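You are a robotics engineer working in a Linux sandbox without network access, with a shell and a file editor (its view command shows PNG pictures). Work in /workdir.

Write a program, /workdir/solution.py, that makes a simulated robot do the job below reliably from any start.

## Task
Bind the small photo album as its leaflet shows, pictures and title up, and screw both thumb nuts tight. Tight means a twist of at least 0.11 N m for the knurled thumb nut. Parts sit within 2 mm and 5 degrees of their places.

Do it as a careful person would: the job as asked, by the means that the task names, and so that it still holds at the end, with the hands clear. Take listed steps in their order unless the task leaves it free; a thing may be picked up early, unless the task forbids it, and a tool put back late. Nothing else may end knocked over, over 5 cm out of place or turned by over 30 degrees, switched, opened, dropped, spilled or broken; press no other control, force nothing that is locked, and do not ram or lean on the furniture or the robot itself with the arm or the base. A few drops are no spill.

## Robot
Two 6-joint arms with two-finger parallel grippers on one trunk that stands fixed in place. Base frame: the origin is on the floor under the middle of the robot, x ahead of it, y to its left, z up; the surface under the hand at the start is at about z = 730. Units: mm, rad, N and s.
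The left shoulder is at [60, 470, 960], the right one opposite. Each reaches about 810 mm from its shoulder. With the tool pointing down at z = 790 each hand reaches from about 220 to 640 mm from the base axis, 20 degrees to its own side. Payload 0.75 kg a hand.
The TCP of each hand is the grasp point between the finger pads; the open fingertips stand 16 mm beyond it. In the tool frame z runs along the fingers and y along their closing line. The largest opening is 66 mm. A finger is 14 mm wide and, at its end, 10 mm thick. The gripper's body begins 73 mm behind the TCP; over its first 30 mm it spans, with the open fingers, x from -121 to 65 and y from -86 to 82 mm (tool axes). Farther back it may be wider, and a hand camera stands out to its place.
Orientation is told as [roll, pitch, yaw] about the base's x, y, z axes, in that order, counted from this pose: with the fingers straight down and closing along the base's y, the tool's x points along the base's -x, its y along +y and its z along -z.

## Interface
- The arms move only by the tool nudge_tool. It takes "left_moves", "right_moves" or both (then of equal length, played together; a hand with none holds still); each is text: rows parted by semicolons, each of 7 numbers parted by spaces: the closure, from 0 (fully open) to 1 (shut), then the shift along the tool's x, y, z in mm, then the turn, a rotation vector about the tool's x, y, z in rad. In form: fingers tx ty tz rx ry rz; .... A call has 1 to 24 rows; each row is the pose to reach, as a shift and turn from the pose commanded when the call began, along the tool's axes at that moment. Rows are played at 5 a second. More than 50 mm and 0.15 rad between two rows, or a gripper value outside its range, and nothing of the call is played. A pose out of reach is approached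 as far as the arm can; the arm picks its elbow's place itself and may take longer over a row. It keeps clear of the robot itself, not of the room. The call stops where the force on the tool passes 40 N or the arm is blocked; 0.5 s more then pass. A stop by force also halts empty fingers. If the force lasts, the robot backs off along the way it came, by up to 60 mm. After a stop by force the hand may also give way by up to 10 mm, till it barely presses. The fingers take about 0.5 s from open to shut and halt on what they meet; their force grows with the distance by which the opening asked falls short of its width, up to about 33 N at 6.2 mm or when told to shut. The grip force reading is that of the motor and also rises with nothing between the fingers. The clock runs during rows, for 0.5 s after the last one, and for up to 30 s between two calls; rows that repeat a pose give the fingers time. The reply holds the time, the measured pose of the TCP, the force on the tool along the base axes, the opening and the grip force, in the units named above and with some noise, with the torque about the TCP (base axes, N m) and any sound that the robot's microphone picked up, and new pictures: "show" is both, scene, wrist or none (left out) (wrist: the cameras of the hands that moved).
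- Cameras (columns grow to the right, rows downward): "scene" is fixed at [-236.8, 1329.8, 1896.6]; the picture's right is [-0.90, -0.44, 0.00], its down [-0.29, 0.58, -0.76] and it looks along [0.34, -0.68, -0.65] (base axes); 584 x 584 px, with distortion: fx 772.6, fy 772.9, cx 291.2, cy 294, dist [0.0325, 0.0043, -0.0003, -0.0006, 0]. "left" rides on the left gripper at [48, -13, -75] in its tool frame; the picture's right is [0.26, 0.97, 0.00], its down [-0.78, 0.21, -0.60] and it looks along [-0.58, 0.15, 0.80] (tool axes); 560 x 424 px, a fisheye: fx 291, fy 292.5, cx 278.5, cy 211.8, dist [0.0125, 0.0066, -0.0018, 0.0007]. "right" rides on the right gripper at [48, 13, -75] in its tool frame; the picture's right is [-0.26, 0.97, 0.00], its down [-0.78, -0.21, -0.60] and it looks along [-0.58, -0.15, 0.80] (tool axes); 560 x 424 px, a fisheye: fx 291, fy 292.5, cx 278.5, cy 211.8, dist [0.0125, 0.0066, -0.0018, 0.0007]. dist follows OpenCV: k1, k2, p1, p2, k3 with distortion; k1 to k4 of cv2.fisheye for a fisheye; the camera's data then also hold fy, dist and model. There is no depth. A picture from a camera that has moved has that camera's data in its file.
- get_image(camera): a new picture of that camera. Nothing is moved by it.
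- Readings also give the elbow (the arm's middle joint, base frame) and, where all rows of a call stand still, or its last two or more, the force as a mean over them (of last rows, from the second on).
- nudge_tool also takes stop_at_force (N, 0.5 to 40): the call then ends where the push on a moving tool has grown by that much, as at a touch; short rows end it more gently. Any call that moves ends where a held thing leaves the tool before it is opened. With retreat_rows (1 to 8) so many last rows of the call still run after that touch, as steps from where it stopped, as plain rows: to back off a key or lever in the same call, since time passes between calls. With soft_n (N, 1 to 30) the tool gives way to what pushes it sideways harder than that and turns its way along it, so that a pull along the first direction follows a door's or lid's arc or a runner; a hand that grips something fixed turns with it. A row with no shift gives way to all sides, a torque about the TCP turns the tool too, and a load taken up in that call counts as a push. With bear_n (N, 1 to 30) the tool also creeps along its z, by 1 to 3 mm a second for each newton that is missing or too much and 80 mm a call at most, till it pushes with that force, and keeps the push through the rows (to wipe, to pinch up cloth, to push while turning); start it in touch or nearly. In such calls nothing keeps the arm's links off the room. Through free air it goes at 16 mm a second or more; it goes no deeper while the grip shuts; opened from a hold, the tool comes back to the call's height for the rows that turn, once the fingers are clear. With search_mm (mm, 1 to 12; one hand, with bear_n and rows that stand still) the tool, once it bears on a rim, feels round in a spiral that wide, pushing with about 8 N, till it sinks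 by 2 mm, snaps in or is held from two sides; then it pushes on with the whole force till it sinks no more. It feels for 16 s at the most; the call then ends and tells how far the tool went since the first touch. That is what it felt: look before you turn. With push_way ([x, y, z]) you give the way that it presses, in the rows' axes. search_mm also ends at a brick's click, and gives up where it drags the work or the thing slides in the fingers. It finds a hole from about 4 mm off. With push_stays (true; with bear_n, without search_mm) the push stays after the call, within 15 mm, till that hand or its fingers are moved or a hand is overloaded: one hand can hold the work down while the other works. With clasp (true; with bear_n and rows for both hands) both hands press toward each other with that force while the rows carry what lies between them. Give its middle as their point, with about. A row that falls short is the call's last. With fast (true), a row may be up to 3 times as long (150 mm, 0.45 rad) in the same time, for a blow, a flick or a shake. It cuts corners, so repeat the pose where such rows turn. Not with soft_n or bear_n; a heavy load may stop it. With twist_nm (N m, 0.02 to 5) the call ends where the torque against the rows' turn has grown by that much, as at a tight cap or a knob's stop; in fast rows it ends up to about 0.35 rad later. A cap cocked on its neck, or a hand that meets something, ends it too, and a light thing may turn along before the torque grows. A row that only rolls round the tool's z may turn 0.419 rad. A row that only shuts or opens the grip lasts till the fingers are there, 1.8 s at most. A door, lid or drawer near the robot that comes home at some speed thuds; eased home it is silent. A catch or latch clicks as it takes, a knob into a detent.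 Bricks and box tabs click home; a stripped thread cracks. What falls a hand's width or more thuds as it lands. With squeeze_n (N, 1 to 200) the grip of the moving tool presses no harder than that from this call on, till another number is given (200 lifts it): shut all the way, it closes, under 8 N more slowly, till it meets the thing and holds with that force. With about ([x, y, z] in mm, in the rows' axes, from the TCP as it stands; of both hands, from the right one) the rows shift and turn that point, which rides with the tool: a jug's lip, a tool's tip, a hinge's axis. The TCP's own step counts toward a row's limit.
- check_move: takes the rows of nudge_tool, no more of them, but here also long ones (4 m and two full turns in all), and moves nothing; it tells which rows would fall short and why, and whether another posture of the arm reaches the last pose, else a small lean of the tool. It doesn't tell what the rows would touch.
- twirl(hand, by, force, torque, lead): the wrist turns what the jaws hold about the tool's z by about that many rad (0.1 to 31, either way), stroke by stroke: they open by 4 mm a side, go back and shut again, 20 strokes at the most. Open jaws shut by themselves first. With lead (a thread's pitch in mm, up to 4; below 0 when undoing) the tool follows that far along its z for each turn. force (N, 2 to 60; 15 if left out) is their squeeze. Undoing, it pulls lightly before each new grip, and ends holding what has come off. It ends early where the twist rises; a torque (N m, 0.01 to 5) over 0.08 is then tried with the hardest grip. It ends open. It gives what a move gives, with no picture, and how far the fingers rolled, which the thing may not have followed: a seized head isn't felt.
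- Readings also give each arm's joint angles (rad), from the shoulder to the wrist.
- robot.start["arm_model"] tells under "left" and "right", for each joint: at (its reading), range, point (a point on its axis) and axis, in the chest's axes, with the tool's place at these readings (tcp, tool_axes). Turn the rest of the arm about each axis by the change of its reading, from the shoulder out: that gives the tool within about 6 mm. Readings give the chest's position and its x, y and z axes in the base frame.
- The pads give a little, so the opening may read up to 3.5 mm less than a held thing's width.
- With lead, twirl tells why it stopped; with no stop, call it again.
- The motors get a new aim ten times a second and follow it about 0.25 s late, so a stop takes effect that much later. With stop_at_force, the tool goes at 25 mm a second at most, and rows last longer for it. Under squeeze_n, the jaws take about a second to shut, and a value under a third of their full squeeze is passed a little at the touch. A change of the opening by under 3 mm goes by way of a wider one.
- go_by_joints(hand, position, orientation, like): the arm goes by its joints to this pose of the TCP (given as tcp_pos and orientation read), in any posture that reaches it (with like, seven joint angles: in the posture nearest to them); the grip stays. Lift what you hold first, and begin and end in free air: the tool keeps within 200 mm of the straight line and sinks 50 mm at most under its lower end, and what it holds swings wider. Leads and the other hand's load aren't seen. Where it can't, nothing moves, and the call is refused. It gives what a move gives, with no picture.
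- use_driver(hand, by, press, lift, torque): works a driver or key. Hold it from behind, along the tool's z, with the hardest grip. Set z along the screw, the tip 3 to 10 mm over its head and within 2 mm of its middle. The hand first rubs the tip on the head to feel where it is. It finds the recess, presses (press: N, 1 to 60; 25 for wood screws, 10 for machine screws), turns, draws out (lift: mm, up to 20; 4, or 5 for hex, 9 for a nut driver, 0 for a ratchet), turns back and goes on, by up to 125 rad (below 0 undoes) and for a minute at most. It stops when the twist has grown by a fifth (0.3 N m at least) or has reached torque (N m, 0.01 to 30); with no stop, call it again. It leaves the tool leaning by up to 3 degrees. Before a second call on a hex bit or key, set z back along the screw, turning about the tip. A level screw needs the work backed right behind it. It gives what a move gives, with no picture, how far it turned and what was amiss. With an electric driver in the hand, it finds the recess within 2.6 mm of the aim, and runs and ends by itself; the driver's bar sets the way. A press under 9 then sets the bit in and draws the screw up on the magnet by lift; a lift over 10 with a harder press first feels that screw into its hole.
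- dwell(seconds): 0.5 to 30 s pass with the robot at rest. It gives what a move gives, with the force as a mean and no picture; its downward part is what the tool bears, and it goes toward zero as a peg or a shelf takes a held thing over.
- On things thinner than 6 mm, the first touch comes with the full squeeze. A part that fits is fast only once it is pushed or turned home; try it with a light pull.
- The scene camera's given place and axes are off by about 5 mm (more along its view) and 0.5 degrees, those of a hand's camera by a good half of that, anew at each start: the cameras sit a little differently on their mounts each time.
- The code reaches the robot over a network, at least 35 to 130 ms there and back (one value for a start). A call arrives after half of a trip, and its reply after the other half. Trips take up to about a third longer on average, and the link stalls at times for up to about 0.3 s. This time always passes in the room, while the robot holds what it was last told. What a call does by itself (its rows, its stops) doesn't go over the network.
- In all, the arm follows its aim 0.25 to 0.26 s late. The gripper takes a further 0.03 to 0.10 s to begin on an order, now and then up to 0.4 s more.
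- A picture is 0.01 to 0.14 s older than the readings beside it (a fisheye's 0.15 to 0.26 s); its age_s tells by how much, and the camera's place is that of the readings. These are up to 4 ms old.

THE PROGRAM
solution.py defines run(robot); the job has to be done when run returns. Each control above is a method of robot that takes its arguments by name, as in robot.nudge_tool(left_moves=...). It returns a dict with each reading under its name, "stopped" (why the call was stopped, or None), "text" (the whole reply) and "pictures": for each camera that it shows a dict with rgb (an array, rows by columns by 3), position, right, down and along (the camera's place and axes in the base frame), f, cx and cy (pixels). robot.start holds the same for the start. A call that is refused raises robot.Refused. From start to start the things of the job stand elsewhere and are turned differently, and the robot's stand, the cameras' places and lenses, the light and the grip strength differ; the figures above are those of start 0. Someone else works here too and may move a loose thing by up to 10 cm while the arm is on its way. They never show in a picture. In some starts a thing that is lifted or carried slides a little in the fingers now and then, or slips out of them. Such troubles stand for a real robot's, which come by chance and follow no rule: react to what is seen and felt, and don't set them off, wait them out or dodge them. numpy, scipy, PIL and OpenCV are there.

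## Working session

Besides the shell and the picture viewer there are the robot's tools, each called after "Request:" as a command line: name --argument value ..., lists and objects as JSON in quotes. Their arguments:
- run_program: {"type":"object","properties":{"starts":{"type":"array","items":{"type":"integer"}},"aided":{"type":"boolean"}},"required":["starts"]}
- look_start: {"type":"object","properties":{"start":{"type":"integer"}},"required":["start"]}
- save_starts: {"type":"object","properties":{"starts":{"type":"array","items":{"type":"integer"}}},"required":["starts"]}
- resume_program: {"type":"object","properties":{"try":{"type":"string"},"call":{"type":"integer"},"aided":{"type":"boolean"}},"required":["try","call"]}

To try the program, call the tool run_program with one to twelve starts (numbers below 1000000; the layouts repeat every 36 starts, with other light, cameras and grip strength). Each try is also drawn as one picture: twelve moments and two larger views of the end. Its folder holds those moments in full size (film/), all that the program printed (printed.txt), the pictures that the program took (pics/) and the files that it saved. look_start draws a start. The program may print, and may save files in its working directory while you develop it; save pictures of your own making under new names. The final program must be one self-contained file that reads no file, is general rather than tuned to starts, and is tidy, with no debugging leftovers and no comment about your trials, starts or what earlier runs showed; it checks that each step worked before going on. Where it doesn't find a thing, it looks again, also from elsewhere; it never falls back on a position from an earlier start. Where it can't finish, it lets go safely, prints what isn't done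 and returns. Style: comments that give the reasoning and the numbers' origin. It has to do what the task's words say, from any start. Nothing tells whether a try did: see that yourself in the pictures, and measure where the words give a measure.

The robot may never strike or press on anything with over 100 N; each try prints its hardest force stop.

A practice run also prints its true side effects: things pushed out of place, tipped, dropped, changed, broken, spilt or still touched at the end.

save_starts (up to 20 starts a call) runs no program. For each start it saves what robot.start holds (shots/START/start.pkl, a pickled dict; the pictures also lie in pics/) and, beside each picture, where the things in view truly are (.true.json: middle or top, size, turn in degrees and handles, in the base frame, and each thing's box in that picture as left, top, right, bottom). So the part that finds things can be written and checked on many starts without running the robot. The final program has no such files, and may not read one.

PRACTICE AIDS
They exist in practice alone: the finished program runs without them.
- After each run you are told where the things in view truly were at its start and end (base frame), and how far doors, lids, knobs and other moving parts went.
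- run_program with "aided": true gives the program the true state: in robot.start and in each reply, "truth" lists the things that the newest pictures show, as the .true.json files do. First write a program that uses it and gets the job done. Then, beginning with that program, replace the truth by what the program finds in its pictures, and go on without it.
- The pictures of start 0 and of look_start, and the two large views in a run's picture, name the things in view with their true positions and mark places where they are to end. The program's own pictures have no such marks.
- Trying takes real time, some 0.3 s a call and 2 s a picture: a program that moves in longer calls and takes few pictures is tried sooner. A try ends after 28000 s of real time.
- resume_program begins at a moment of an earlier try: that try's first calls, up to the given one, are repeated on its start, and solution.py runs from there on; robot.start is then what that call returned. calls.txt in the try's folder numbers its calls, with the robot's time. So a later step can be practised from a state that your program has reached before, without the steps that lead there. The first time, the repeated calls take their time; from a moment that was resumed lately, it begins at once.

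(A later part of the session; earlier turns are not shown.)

View /workdir/view/a.png

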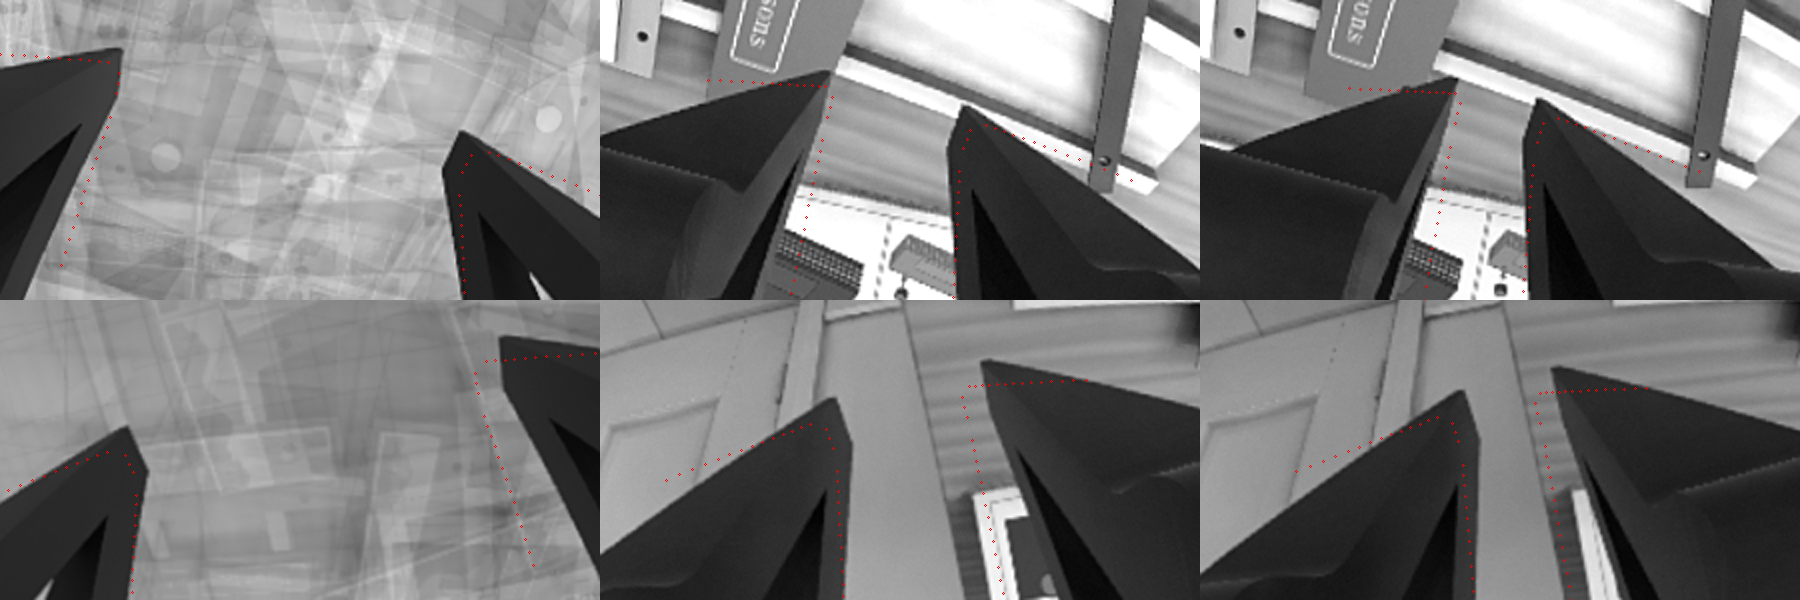

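```bash
cd /workdir; ls; ls exp tools runs; cat exp/base.py exp/kin.py exp/cam.py
```

```text
exp
pics
runs
shots
solution.py
start0
tools
view
exp:
ba.py
base.py
cam.py
fing.py
kfit.py
kfit2.py
kin.py
t1.py
t2.py
t3.py

runs:
003_start0
004_start0
004_start27
004_start8
005_start10
005_start12
005_start19
005_start2
005_start23
005_start24
005_start25
005_start27
005_start28
005_start35
005_start5
005_start7

tools:
m.py
montage.py
import numpy as np, pickle, cv2
from scipy.spatial.transform import Rotation as Rot
R0=np.diag([-1.,1,-1])
def rpy2R(o): return Rot.from_euler('xyz',o).as_matrix()@R0
def R2rpy(R): return Rot.from_matrix(R@R0).as_euler('xyz')
LOG=[]
class Arm:
    def __init__(s,robot,h):
        s.r=robot;s.h=h;s.rep=robot.start
        s.cp,s.cR=s.meas();s.g=0.
    def meas(s): return np.array(s.rep[s.h+'_tcp_pos'],float),rpy2R(s.rep[s.h+'_orientation'])
    def go(s,p=None,R=None,g=None,step=30,hold=0,show=None,tag='',**k):
        p=s.cp if p is None else np.array(p,float);R=s.cR if R is None else R
        if g is not None:s.g=g
        while True:
            d=s.cR.T@(p-s.cp);w=Rot.from_matrix(s.cR.T@R).as_rotvec()
            n=int(max(1,np.ceil(np.linalg.norm(d)/step),np.ceil(np.linalg.norm(w)/.13)))
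            m=min(n,24-hold)
            fr=[(i+1)/n for i in range(m)]+[m/n]*hold
            rows=';'.join(' '.join('%.4f'%v for v in [s.g,*(d*f),*(w*f)]) for f in fr)
            kw=dict(k)
            if show and m==n: kw['show']=show
            s.rep=s.r.nudge_tool(**{s.h+'_moves':rows},**kw)
            s.cp=s.cp+s.cR@(d*m/n);s.cR=s.cR@Rot.from_rotvec(w*m/n).as_matrix()
            s.log(tag)
            if m==n or s.rep['stopped']:return s.rep
    def log(s,tag):
        p,R=s.meas()
        LOG.append(dict(tag=tag,h=s.h,cp=s.cp.copy(),cR=s.cR.copy(),rep=dict(s.rep)))
        print(tag,s.h,'t',s.rep['time'],'cmd',s.cp.round(1),'err',(p-s.cp).round(1),'rot',np.degrees(Rot.from_matrix(R@s.cR.T).as_rotvec()).round(2),'F',s.rep[s.h+'_wrist_force'],'w',s.rep[s.h+'_gripper_width'],s.rep[s.h+'_gripper_force'],s.rep['stopped'])
    def pic(s,tag='',cam=None):
        r=s.r.get_image(camera=cam or s.h)
        LOG.append(dict(tag=tag,h=s.h,cp=s.cp.copy(),cR=s.cR.copy(),rep=dict(r)))
        return r
def save(): pickle.dump(LOG,open('log.pkl','wb'))
import numpy as np
from scipy.spatial.transform import Rotation as Rot
J=[0,1,3,4,5,6]
def rv(v):
    a=np.linalg.norm(v)
    if a<1e-12: return np.eye(3)
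    k=v/a;K=np.array([[0,-k[2],k[1]],[k[2],0,-k[0]],[-k[1],k[0],0]])
    return np.eye(3)+np.sin(a)*K+(1-np.cos(a))*K@K
class Kin:
    def __init__(s,start,h):
        m=start['arm_model'][h];o=np.array([0,0,960.])
        s.q0=np.array(m['at'])[J];s.pt=np.array(m['point'])[J]+o;s.ax=np.array(m['axis'])[J];s.ax/=np.linalg.norm(s.ax,axis=1)[:,None]
        s.p0=np.array(m['tcp'])+o;s.R0=Rot.from_matrix(np.array(m['tool_axes']).T).as_matrix();s.rng=np.array(m['range'])[J]
    def fk(s,q,jac=False):
        R=np.eye(3);t=np.zeros(3);A=[];P=[]
        for i in range(6):
            A.append(R@s.ax[i]);P.append(R@s.pt[i]+t)
            Ri=rv(s.ax[i]*(q[i]-s.q0[i]));t=t+R@(s.pt[i]-Ri@s.pt[i]);R=R@Ri
        p=R@s.p0+t
        if not jac: return p,R@s.R0
        A=np.array(A);P=np.array(P)
        return p,R@s.R0,np.vstack([np.cross(A,p-P).T,A.T]),A,P
    def ik(s,p,R,q):
        q=np.array(q,float)
        for i in range(40):
            a,B,Jm,_,_=s.fk(q,True)
            e=np.r_[p-a,Rot.from_matrix(R@B.T).as_rotvec()]
            d=np.linalg.solve(Jm,e);q+=d*min(1,.3/max(1e-9,abs(d).max()))
            if abs(d).max()<1e-7:break
        return q
import numpy as np,cv2
from kin import rv
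class Cam:
    def __init__(s,pic):
        s.rgb=pic['rgb'];s.p=np.array(pic['position'],float)
        u,_,v=np.linalg.svd(np.array([pic['right'],pic['down'],pic['along']],float).T);s.R=u@v
        s.f=np.array([pic['f'],pic['fy']]);s.c=np.array([pic['cx'],pic['cy']]);s.k=np.array(pic['dist'])
    def pc(s,X):
        r=np.hypot(X[...,0],X[...,1])+1e-9;t=np.arctan2(r,X[...,2]);t2=t*t;k=s.k
        d=t*(1+t2*(k[0]+t2*(k[1]+t2*(k[2]+t2*k[3]))))/r
        return X[...,:2]*d[...,None]*s.f+s.c
    def proj(s,P): return s.pc((P-s.p)@s.R)
    def rayc(s,px):
        x=(np.asarray(px,float)-s.c)/s.f;d=np.hypot(x[...,0],x[...,1])+1e-9;t=d.copy();k=s.k
        for i in range(6): t2=t*t;t=d/(1+t2*(k[0]+t2*(k[1]+t2*(k[2]+t2*k[3]))))
        return np.concatenate([x*(np.sin(t)/d)[...,None],np.cos(t)[...,None]],-1)
    def hit(s,px,z):
        d=s.rayc(px)@s.R.T;return s.p+d*((z-s.p[2])/d[...,2])[...,None]
```

```bash
cd /workdir; cat solution.py; cat exp/fing.py; cat exp/kfit2.py; cat tools/m.py
```

```text
import numpy as np, pickle, cv2
from scipy.spatial.transform import Rotation as Rot
R0=np.diag([-1.,1,-1])
def rpy2R(o): return Rot.from_euler('xyz',o).as_matrix()@R0
def R2rpy(R): return Rot.from_matrix(R@R0).as_euler('xyz')
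LOG=[]
class Arm:
    def __init__(s,robot,h):
        s.r=robot;s.h=h;s.rep=robot.start
        s.cp,s.cR=s.meas();s.g=0.
    def meas(s): return np.array(s.rep[s.h+'_tcp_pos'],float),rpy2R(s.rep[s.h+'_orientation'])
    def go(s,p=None,R=None,g=None,step=30,hold=0,show=None,tag='',**k):
        p=s.cp if p is None else np.array(p,float);R=s.cR if R is None else R
        if g is not None:s.g=g
        while True:
            d=s.cR.T@(p-s.cp);w=Rot.from_matrix(s.cR.T@R).as_rotvec()
            n=int(max(1,np.ceil(np.linalg.norm(d)/step),np.ceil(np.linalg.norm(w)/.13)))
            m=min(n,24-hold)
            fr=[(i+1)/n for i in range(m)]+[m/n]*hold
            rows=';'.join(' '.join('%.4f'%v for v in [s.g,*(d*f),*(w*f)]) for f in fr)
            kw=dict(k)
            if show and m==n: kw['show']=show
            s.rep=s.r.nudge_tool(**{s.h+'_moves':rows},**kw)
            s.cp=s.cp+s.cR@(d*m/n);s.cR=s.cR@Rot.from_rotvec(w*m/n).as_matrix()
            s.log(tag)
            if m==n or s.rep['stopped']:return s.rep
    def log(s,tag):
        p,R=s.meas()
        LOG.append(dict(tag=tag,h=s.h,cp=s.cp.copy(),cR=s.cR.copy(),rep=dict(s.rep)))
        print(tag,s.h,'t',s.rep['time'],'cmd',s.cp.round(1),'err',(p-s.cp).round(1),'rot',np.degrees(Rot.from_matrix(R@s.cR.T).as_rotvec()).round(2),'F',s.rep[s.h+'_wrist_force'],'w',s.rep[s.h+'_gripper_width'],s.rep[s.h+'_gripper_force'],s.rep['stopped'])
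    def pic(s,tag='',cam=None):
        r=s.r.get_image(camera=cam or s.h)
        LOG.append(dict(tag=tag,h=s.h,cp=s.cp.copy(),cR=s.cR.copy(),rep=dict(r)))
        return r
def save(): pickle.dump(LOG,open('log.pkl','wb'))
import numpy as np
from scipy.spatial.transform import Rotation as Rot
J=[0,1,3,4,5,6]
def rv(v):
    a=np.linalg.norm(v)
    if a<1e-12: return np.eye(3)
    k=v/a;K=np.array([[0,-k[2],k[1]],[k[2],0,-k[0]],[-k[1],k[0],0]])
    return np.eye(3)+np.sin(a)*K+(1-np.cos(a))*K@K
class Kin:
    def __init__(s,start,h):
        m=start['arm_model'][h];o=np.array([0,0,960.])
        s.q0=np.array(m['at'])[J];s.pt=np.array(m['point'])[J]+o;s.ax=np.array(m['axis'])[J];s.ax/=np.linalg.norm(s.ax,axis=1)[:,None]
        s.p0=np.array(m['tcp'])+o;s.R0=Rot.from_matrix(np.array(m['tool_axes']).T).as_matrix();s.rng=np.array(m['range'])[J]
    def fk(s,q,jac=False):
        R=np.eye(3);t=np.zeros(3);A=[];P=[]
        for i in range(6):
            A.append(R@s.ax[i]);P.append(R@s.pt[i]+t)
            Ri=rv(s.ax[i]*(q[i]-s.q0[i]));t=t+R@(s.pt[i]-Ri@s.pt[i]);R=R@Ri
        p=R@s.p0+t
        if not jac: return p,R@s.R0
        A=np.array(A);P=np.array(P)
        return p,R@s.R0,np.vstack([np.cross(A,p-P).T,A.T]),A,P
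    def ik(s,p,R,q):
        q=np.array(q,float)
        for i in range(40):
            a,B,Jm,_,_=s.fk(q,True)
            e=np.r_[p-a,Rot.from_matrix(R@B.T).as_rotvec()]
            d=np.linalg.solve(Jm,e);q+=d*min(1,.3/max(1e-9,abs(d).max()))
            if abs(d).max()<1e-7:break
        return q
def print(*a): pass
def run(robot):
    A={h:Arm(robot,h) for h in ['left','right']}
    V=[(280,430,0,.15),(440,430,0,.1),(470,250,-.3,0),(400,340,-1.57,.1),(270,230,0,.2),(380,130,-1.57,0),(300,40,-.2,.1),(330,170,1.2,.1)]
    for h,sg in [('left',1),('right',-1)]:
        a=A[h];o=A['right' if h=='left' else 'left']
        o.go([330,-sg*520,1000],rpy2R([0,0,0]),tag='park',step=45)
        for x,y,yaw,pit in V:
            if sg<0: y=y*.75
            a.go([x,sg*y,950],rpy2R([0,pit,yaw*sg]),hold=3,tag='sv',show='wrist',step=45)
        a.go([440,sg*150,900],rpy2R([0,-.2,0]),hold=3,tag='fg',show='wrist',step=45)
        for g in [.62,.77]:
            a.go(g=g,hold=5,tag='fg',show='wrist')
        a.go(g=0,hold=2)
    save()
from kfit import *
from scipy.ndimage import map_coordinates
MR={'left':rv(np.array([-543.5,-418.4,1265])/1000),'right':rv(np.array([-448.9,-582.3,1760])/1000)}
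D=[]
for s in [2,5,7,10,12,19,23,24,25,27,28,35]:
    LG=pickle.load(open(f'/workdir/runs/005_start{s}/log.pkl','rb'))
    for h in ['left','right']:
        ls=[l for l in LG if l['h']==h and l['rep'].get('pictures')]
        c=Cam(ls[0]['rep']['pictures'][h])
        ims=[(np.mean([l['rep']['pictures'][h]['rgb'].mean(2) for l in ls[:9]],0),ls[0]['rep'][h+'_gripper_width'])]+[(l['rep']['pictures'][h]['rgb'].mean(2),l['rep'][h+'_gripper_width']) for l in ls[9:]]
        D.append((s,h,c,ims))
print([[w for _,w in d[3]] for d in D[:4]])
def lines(g,w,sg):
    a,zt,k1,k2,k3,gap,t=g
    y=sg*(w/2+gap);u=np.linspace(3,30,14)[:,None];v=np.linspace(-.5,.5,3)[:,None]
    far=np.array([-a,y,zt])+u*[-k1,0,-1];tip=np.array([0,y,zt])+v*[a,0,0];out=np.array([a,y+sg*t,zt])+u*[k2,sg*k3,-1]
    return np.vstack([far,tip,out]),np.vstack([np.tile([-k1,0,-1],(14,1)),np.tile([-1,0,0],(3,1)),np.tile([-k2,-sg*k3,1],(14,1))])*-sg
g=np.array([4,16,.4,.4,.5,0,0.]);M=np.zeros((len(D),6))
def pr(d,m,P):
    return d[2].pc((P-[48,-13 if d[1]=='left' else 13,-75]-m[:3])@(MR[d[1]]@rv(m[3:]/100)))
if __name__=='__main__':
    sys.path.insert(0,'/workdir/tools');from m import mont
    o=[]
    for d in D[2:4]:
        for im,w in d[3]:
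            I=cv2.cvtColor(cv2.resize(np.clip(im[110:260,130:430]*1.6,0,255).astype(np.uint8),None,fx=2,fy=2,interpolation=cv2.INTER_CUBIC),8)
            for sg in (1,-1):
                for p in pr(d,np.zeros(6),lines(g,w,sg)[0]):cv2.circle(I,tuple(((p-[130,110]+.5)*2).astype(int).tolist()),1,(0,0,255))
            o.append(I)
    mont(o,3,'/workdir/view/a.png')
from kfit import *
MT={'left':([48,-13,-75],[[0.26,0.97,0],[-0.78,0.21,-0.6],[-0.58,0.15,0.8]]),'right':([48,13,-75],[[-0.26,0.97,0],[-0.78,-0.21,-0.6],[-0.58,-0.15,0.8]])}
for s in [0,8,27]:
    LG,B,st=load(s)
    for h in ['left','right']:
        K=Kin(st,h);I=[i for i,l in enumerate(LG) if l['h']==h]
        Q=[];Mp=[];MR=[];E=[]
        for i in I:
            r=LG[i]['rep'];c=Cam(r['pictures'][h]);p=np.array(r[h+'_tcp_pos']);R=rpy2R(r[h+'_orientation'])
            Q.append(K.ik(p,R,np.array(r[h+'_joint angles'])[J]));Mp.append((c.p-p)@R);MR.append(R.T@c.R)
            Rt=B['Rt'][i]@MR[-1].T;pt=B['pt'][i]-Rt@Mp[-1]
            E.append(np.r_[pt-p,np.degrees(Rot.from_matrix(Rt@R.T).as_rotvec())])
        mp=np.mean(Mp,0);mR=Rot.from_matrix(MR).mean().as_matrix();E=np.array(E)
        print(s,h,'mount',mp,np.std(Mp,0),'err mean',E.mean(0),'sd',E.std(0))
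        def model(x,q):
            p,R,Jm,A,P=K.fk(q,True)
            tau=np.array([np.cross(P[2]-P[1],[0,0,-1])@A[1]*1.2+np.cross(P[4]-P[1],[0,0,-1])@A[1]*.5+np.cross(p-P[1],[0,0,-1])@A[1]*.5,np.cross(P[4]-P[2],[0,0,-1])@A[2]*.5+np.cross(p-P[2],[0,0,-1])@A[2]*.5,np.cross(p-P[4],[0,0,-1])@A[3],np.cross(p-P[4],[0,0,-1])@A[4]])/300
            dq=x[:6]/100;dq[1:5]+=x[12:16]/100*tau
            p,R=K.fk(q+dq);return p+R@(mp+x[6:9]),R@mR@rv(x[9:12]/100)
        def f(x,m):
            x=x*m;o=[]
            for q,i in zip(Q,I):
                p,R=model(x,q);o+=[*(B['pt'][i]-p),*(Rot.from_matrix(B['Rt'][i]@R.T).as_rotvec()*200)]
            return np.r_[o,x*.1,x[9:12]*2]
        for m in [np.r_[np.ones(12),np.zeros(4)],np.ones(16)]:
            o=least_squares(f,np.zeros(16),args=(m,),loss='soft_l1');r=o.fun[:len(I)*6].reshape(-1,6)
            print('   dq deg',np.degrees(o.x[:6]/100),'mount',o.x[6:12],'flex',o.x[12:],'rms',np.sqrt((r**2).mean(0)))
        if s==8: print(np.c_[r,np.array(Q)][14:])
import cv2,numpy as np,sys
# usage: m.py out cols scale files...
def mont(ims,cols,out,scale=1):
    h=max(i.shape[0] for i in ims);w=max(i.shape[1] for i in ims)
    ims=[cv2.copyMakeBorder(i,0,h-i.shape[0],0,w-i.shape[1],0) for i in ims]
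    while len(ims)%cols: ims.append(np.zeros_like(ims[0]))
    M=np.vstack([np.hstack(ims[i:i+cols]) for i in range(0,len(ims),cols)])
    if scale!=1: M=cv2.resize(M,None,fx=scale,fy=scale,interpolation=cv2.INTER_CUBIC if scale>1 else cv2.INTER_AREA)
    cv2.imwrite(out,M)
if __name__=='__main__':
    ims=[cv2.putText(cv2.imread(f),f.split('/')[-1][:-4],(5,15),0,.5,(0,255,255),1) for f in sys.argv[4:]]
    mont(ims,int(sys.argv[2]),sys.argv[1],float(sys.argv[3]))
```

View /workdir/start0/pics/000_scene.png

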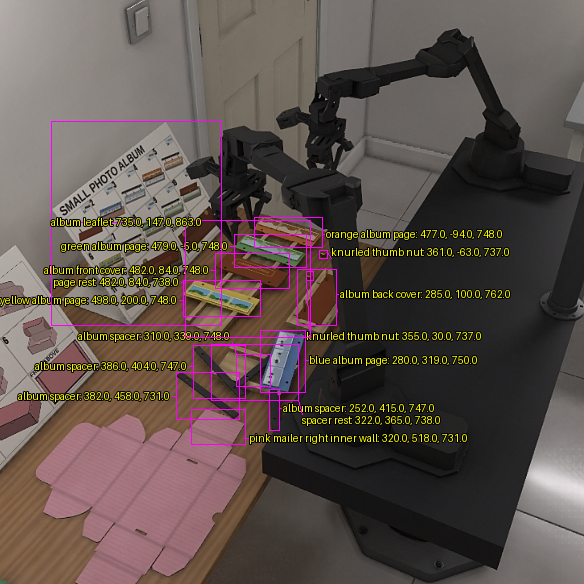

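```bash
cd /workdir; ls runs/005_start7/pics | head -50; ls runs/003_start0/pics; python tools/m.py view/a.png 3 0.9 $(ls runs/005_start7/pics/*left.png | head -9); cat shots/7/pics/000_scene.true.json | head -c 1500
```

```text
000_left.json
000_left.png
000_right.json
000_right.png
000_scene.json
000_scene.png
002_left.json
002_left.png
003_left.json
003_left.png
005_left.json
005_left.png
006_left.json
006_left.png
008_left.json
008_left.png
009_left.json
009_left.png
011_left.json
011_left.png
012_left.json
012_left.png
014_left.json
014_left.png
015_left.json
015_left.png
017_left.json
017_left.png
021_right.json
021_right.png
022_right.json
022_right.png
023_right.json
023_right.png
025_right.json
025_right.png
026_right.json
026_right.png
028_right.json
028_right.png
029_right.json
029_right.png
031_right.json
031_right.png
032_right.json
032_right.png
034_right.json
034_right.png
035_right.json
035_right.png
000_left.json
000_left.png
000_right.json
000_right.png
000_scene.json
000_scene.png
003_left.json
003_left.png
006_left.json
006_left.png
008_left.json
008_left.png
011_left.json
011_left.png
082_left.json
082_left.png
084_left.json
084_left.png
086_left.json
086_left.png
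090_left.json
090_left.png
092_left.json
092_left.png
{"time_s": 0.0, "things": [{"name": "blue album page", "centre": [290.0, 292.0, 748.0], "size": [170.0, 58.0, 5.0], "yaw": 74.0, "tilt": 1, "foot_top_z": [744.0, 752.0], "box": [309, 337, 427, 435]}, {"name": "album spacer", "centre": [233.0, 368.0, 747.0], "size": [170.0, 15.0, 3.0], "yaw": -86.0, "tilt": 0, "foot_top_z": [746.0, 749.0], "box": [364, 389, 417, 507]}, {"name": "orange album page", "centre": [470.0, -68.0, 748.0], "size": [170.0, 58.0, 5.0], "yaw": 0.0, "tilt": 0, "foot_top_z": [746.0, 751.0], "box": [298, 187, 402, 226]}, {"name": "album spacer", "centre": [200.0, 303.0, 731.0], "size": [170.0, 15.0, 3.0], "yaw": -88.0, "tilt": 0, "foot_top_z": [730.0, 733.0], "box": [408, 372, 459, 480]}, {"name": "yellow album page", "centre": [415.0, 371.0, 747.0], "size": [170.0, 58.0, 5.0], "yaw": 101.0, "tilt": 14, "foot_top_z": [730.0, 764.0], "box": [207, 341, 293, 453]}, {"name": "album spacer", "centre": [384.0, 467.0, 731.0], "size": [170.0, 15.0, 3.0], "yaw": -171.0, "tilt": 0, "foot_top_z": [730.0, 733.0], "box": [165, 444, 310, 492]}, {"name": "green album page", "centre": [470.0, 21.0, 748.0], "size": [170.0, 58.0, 5.0], "yaw": 0.0, "tilt": 0, "foot_top_z": [746.0, 751.0], "box": [279, 210, 384, 257]}, {"name": "album spacer", "centre": [364.0, 360.0, 754.0], "size": [170.0, 15.0, 3.0], "yaw": -94.0, "tilt": 9, "foot_top_z": [740.0, 768.0], "box": [254, 344, 332, 454]}, {"name": "album front cover", "centre": [533.0, 159.0, 743.0], "size": [170.0, 58.0, 4.0], "
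```

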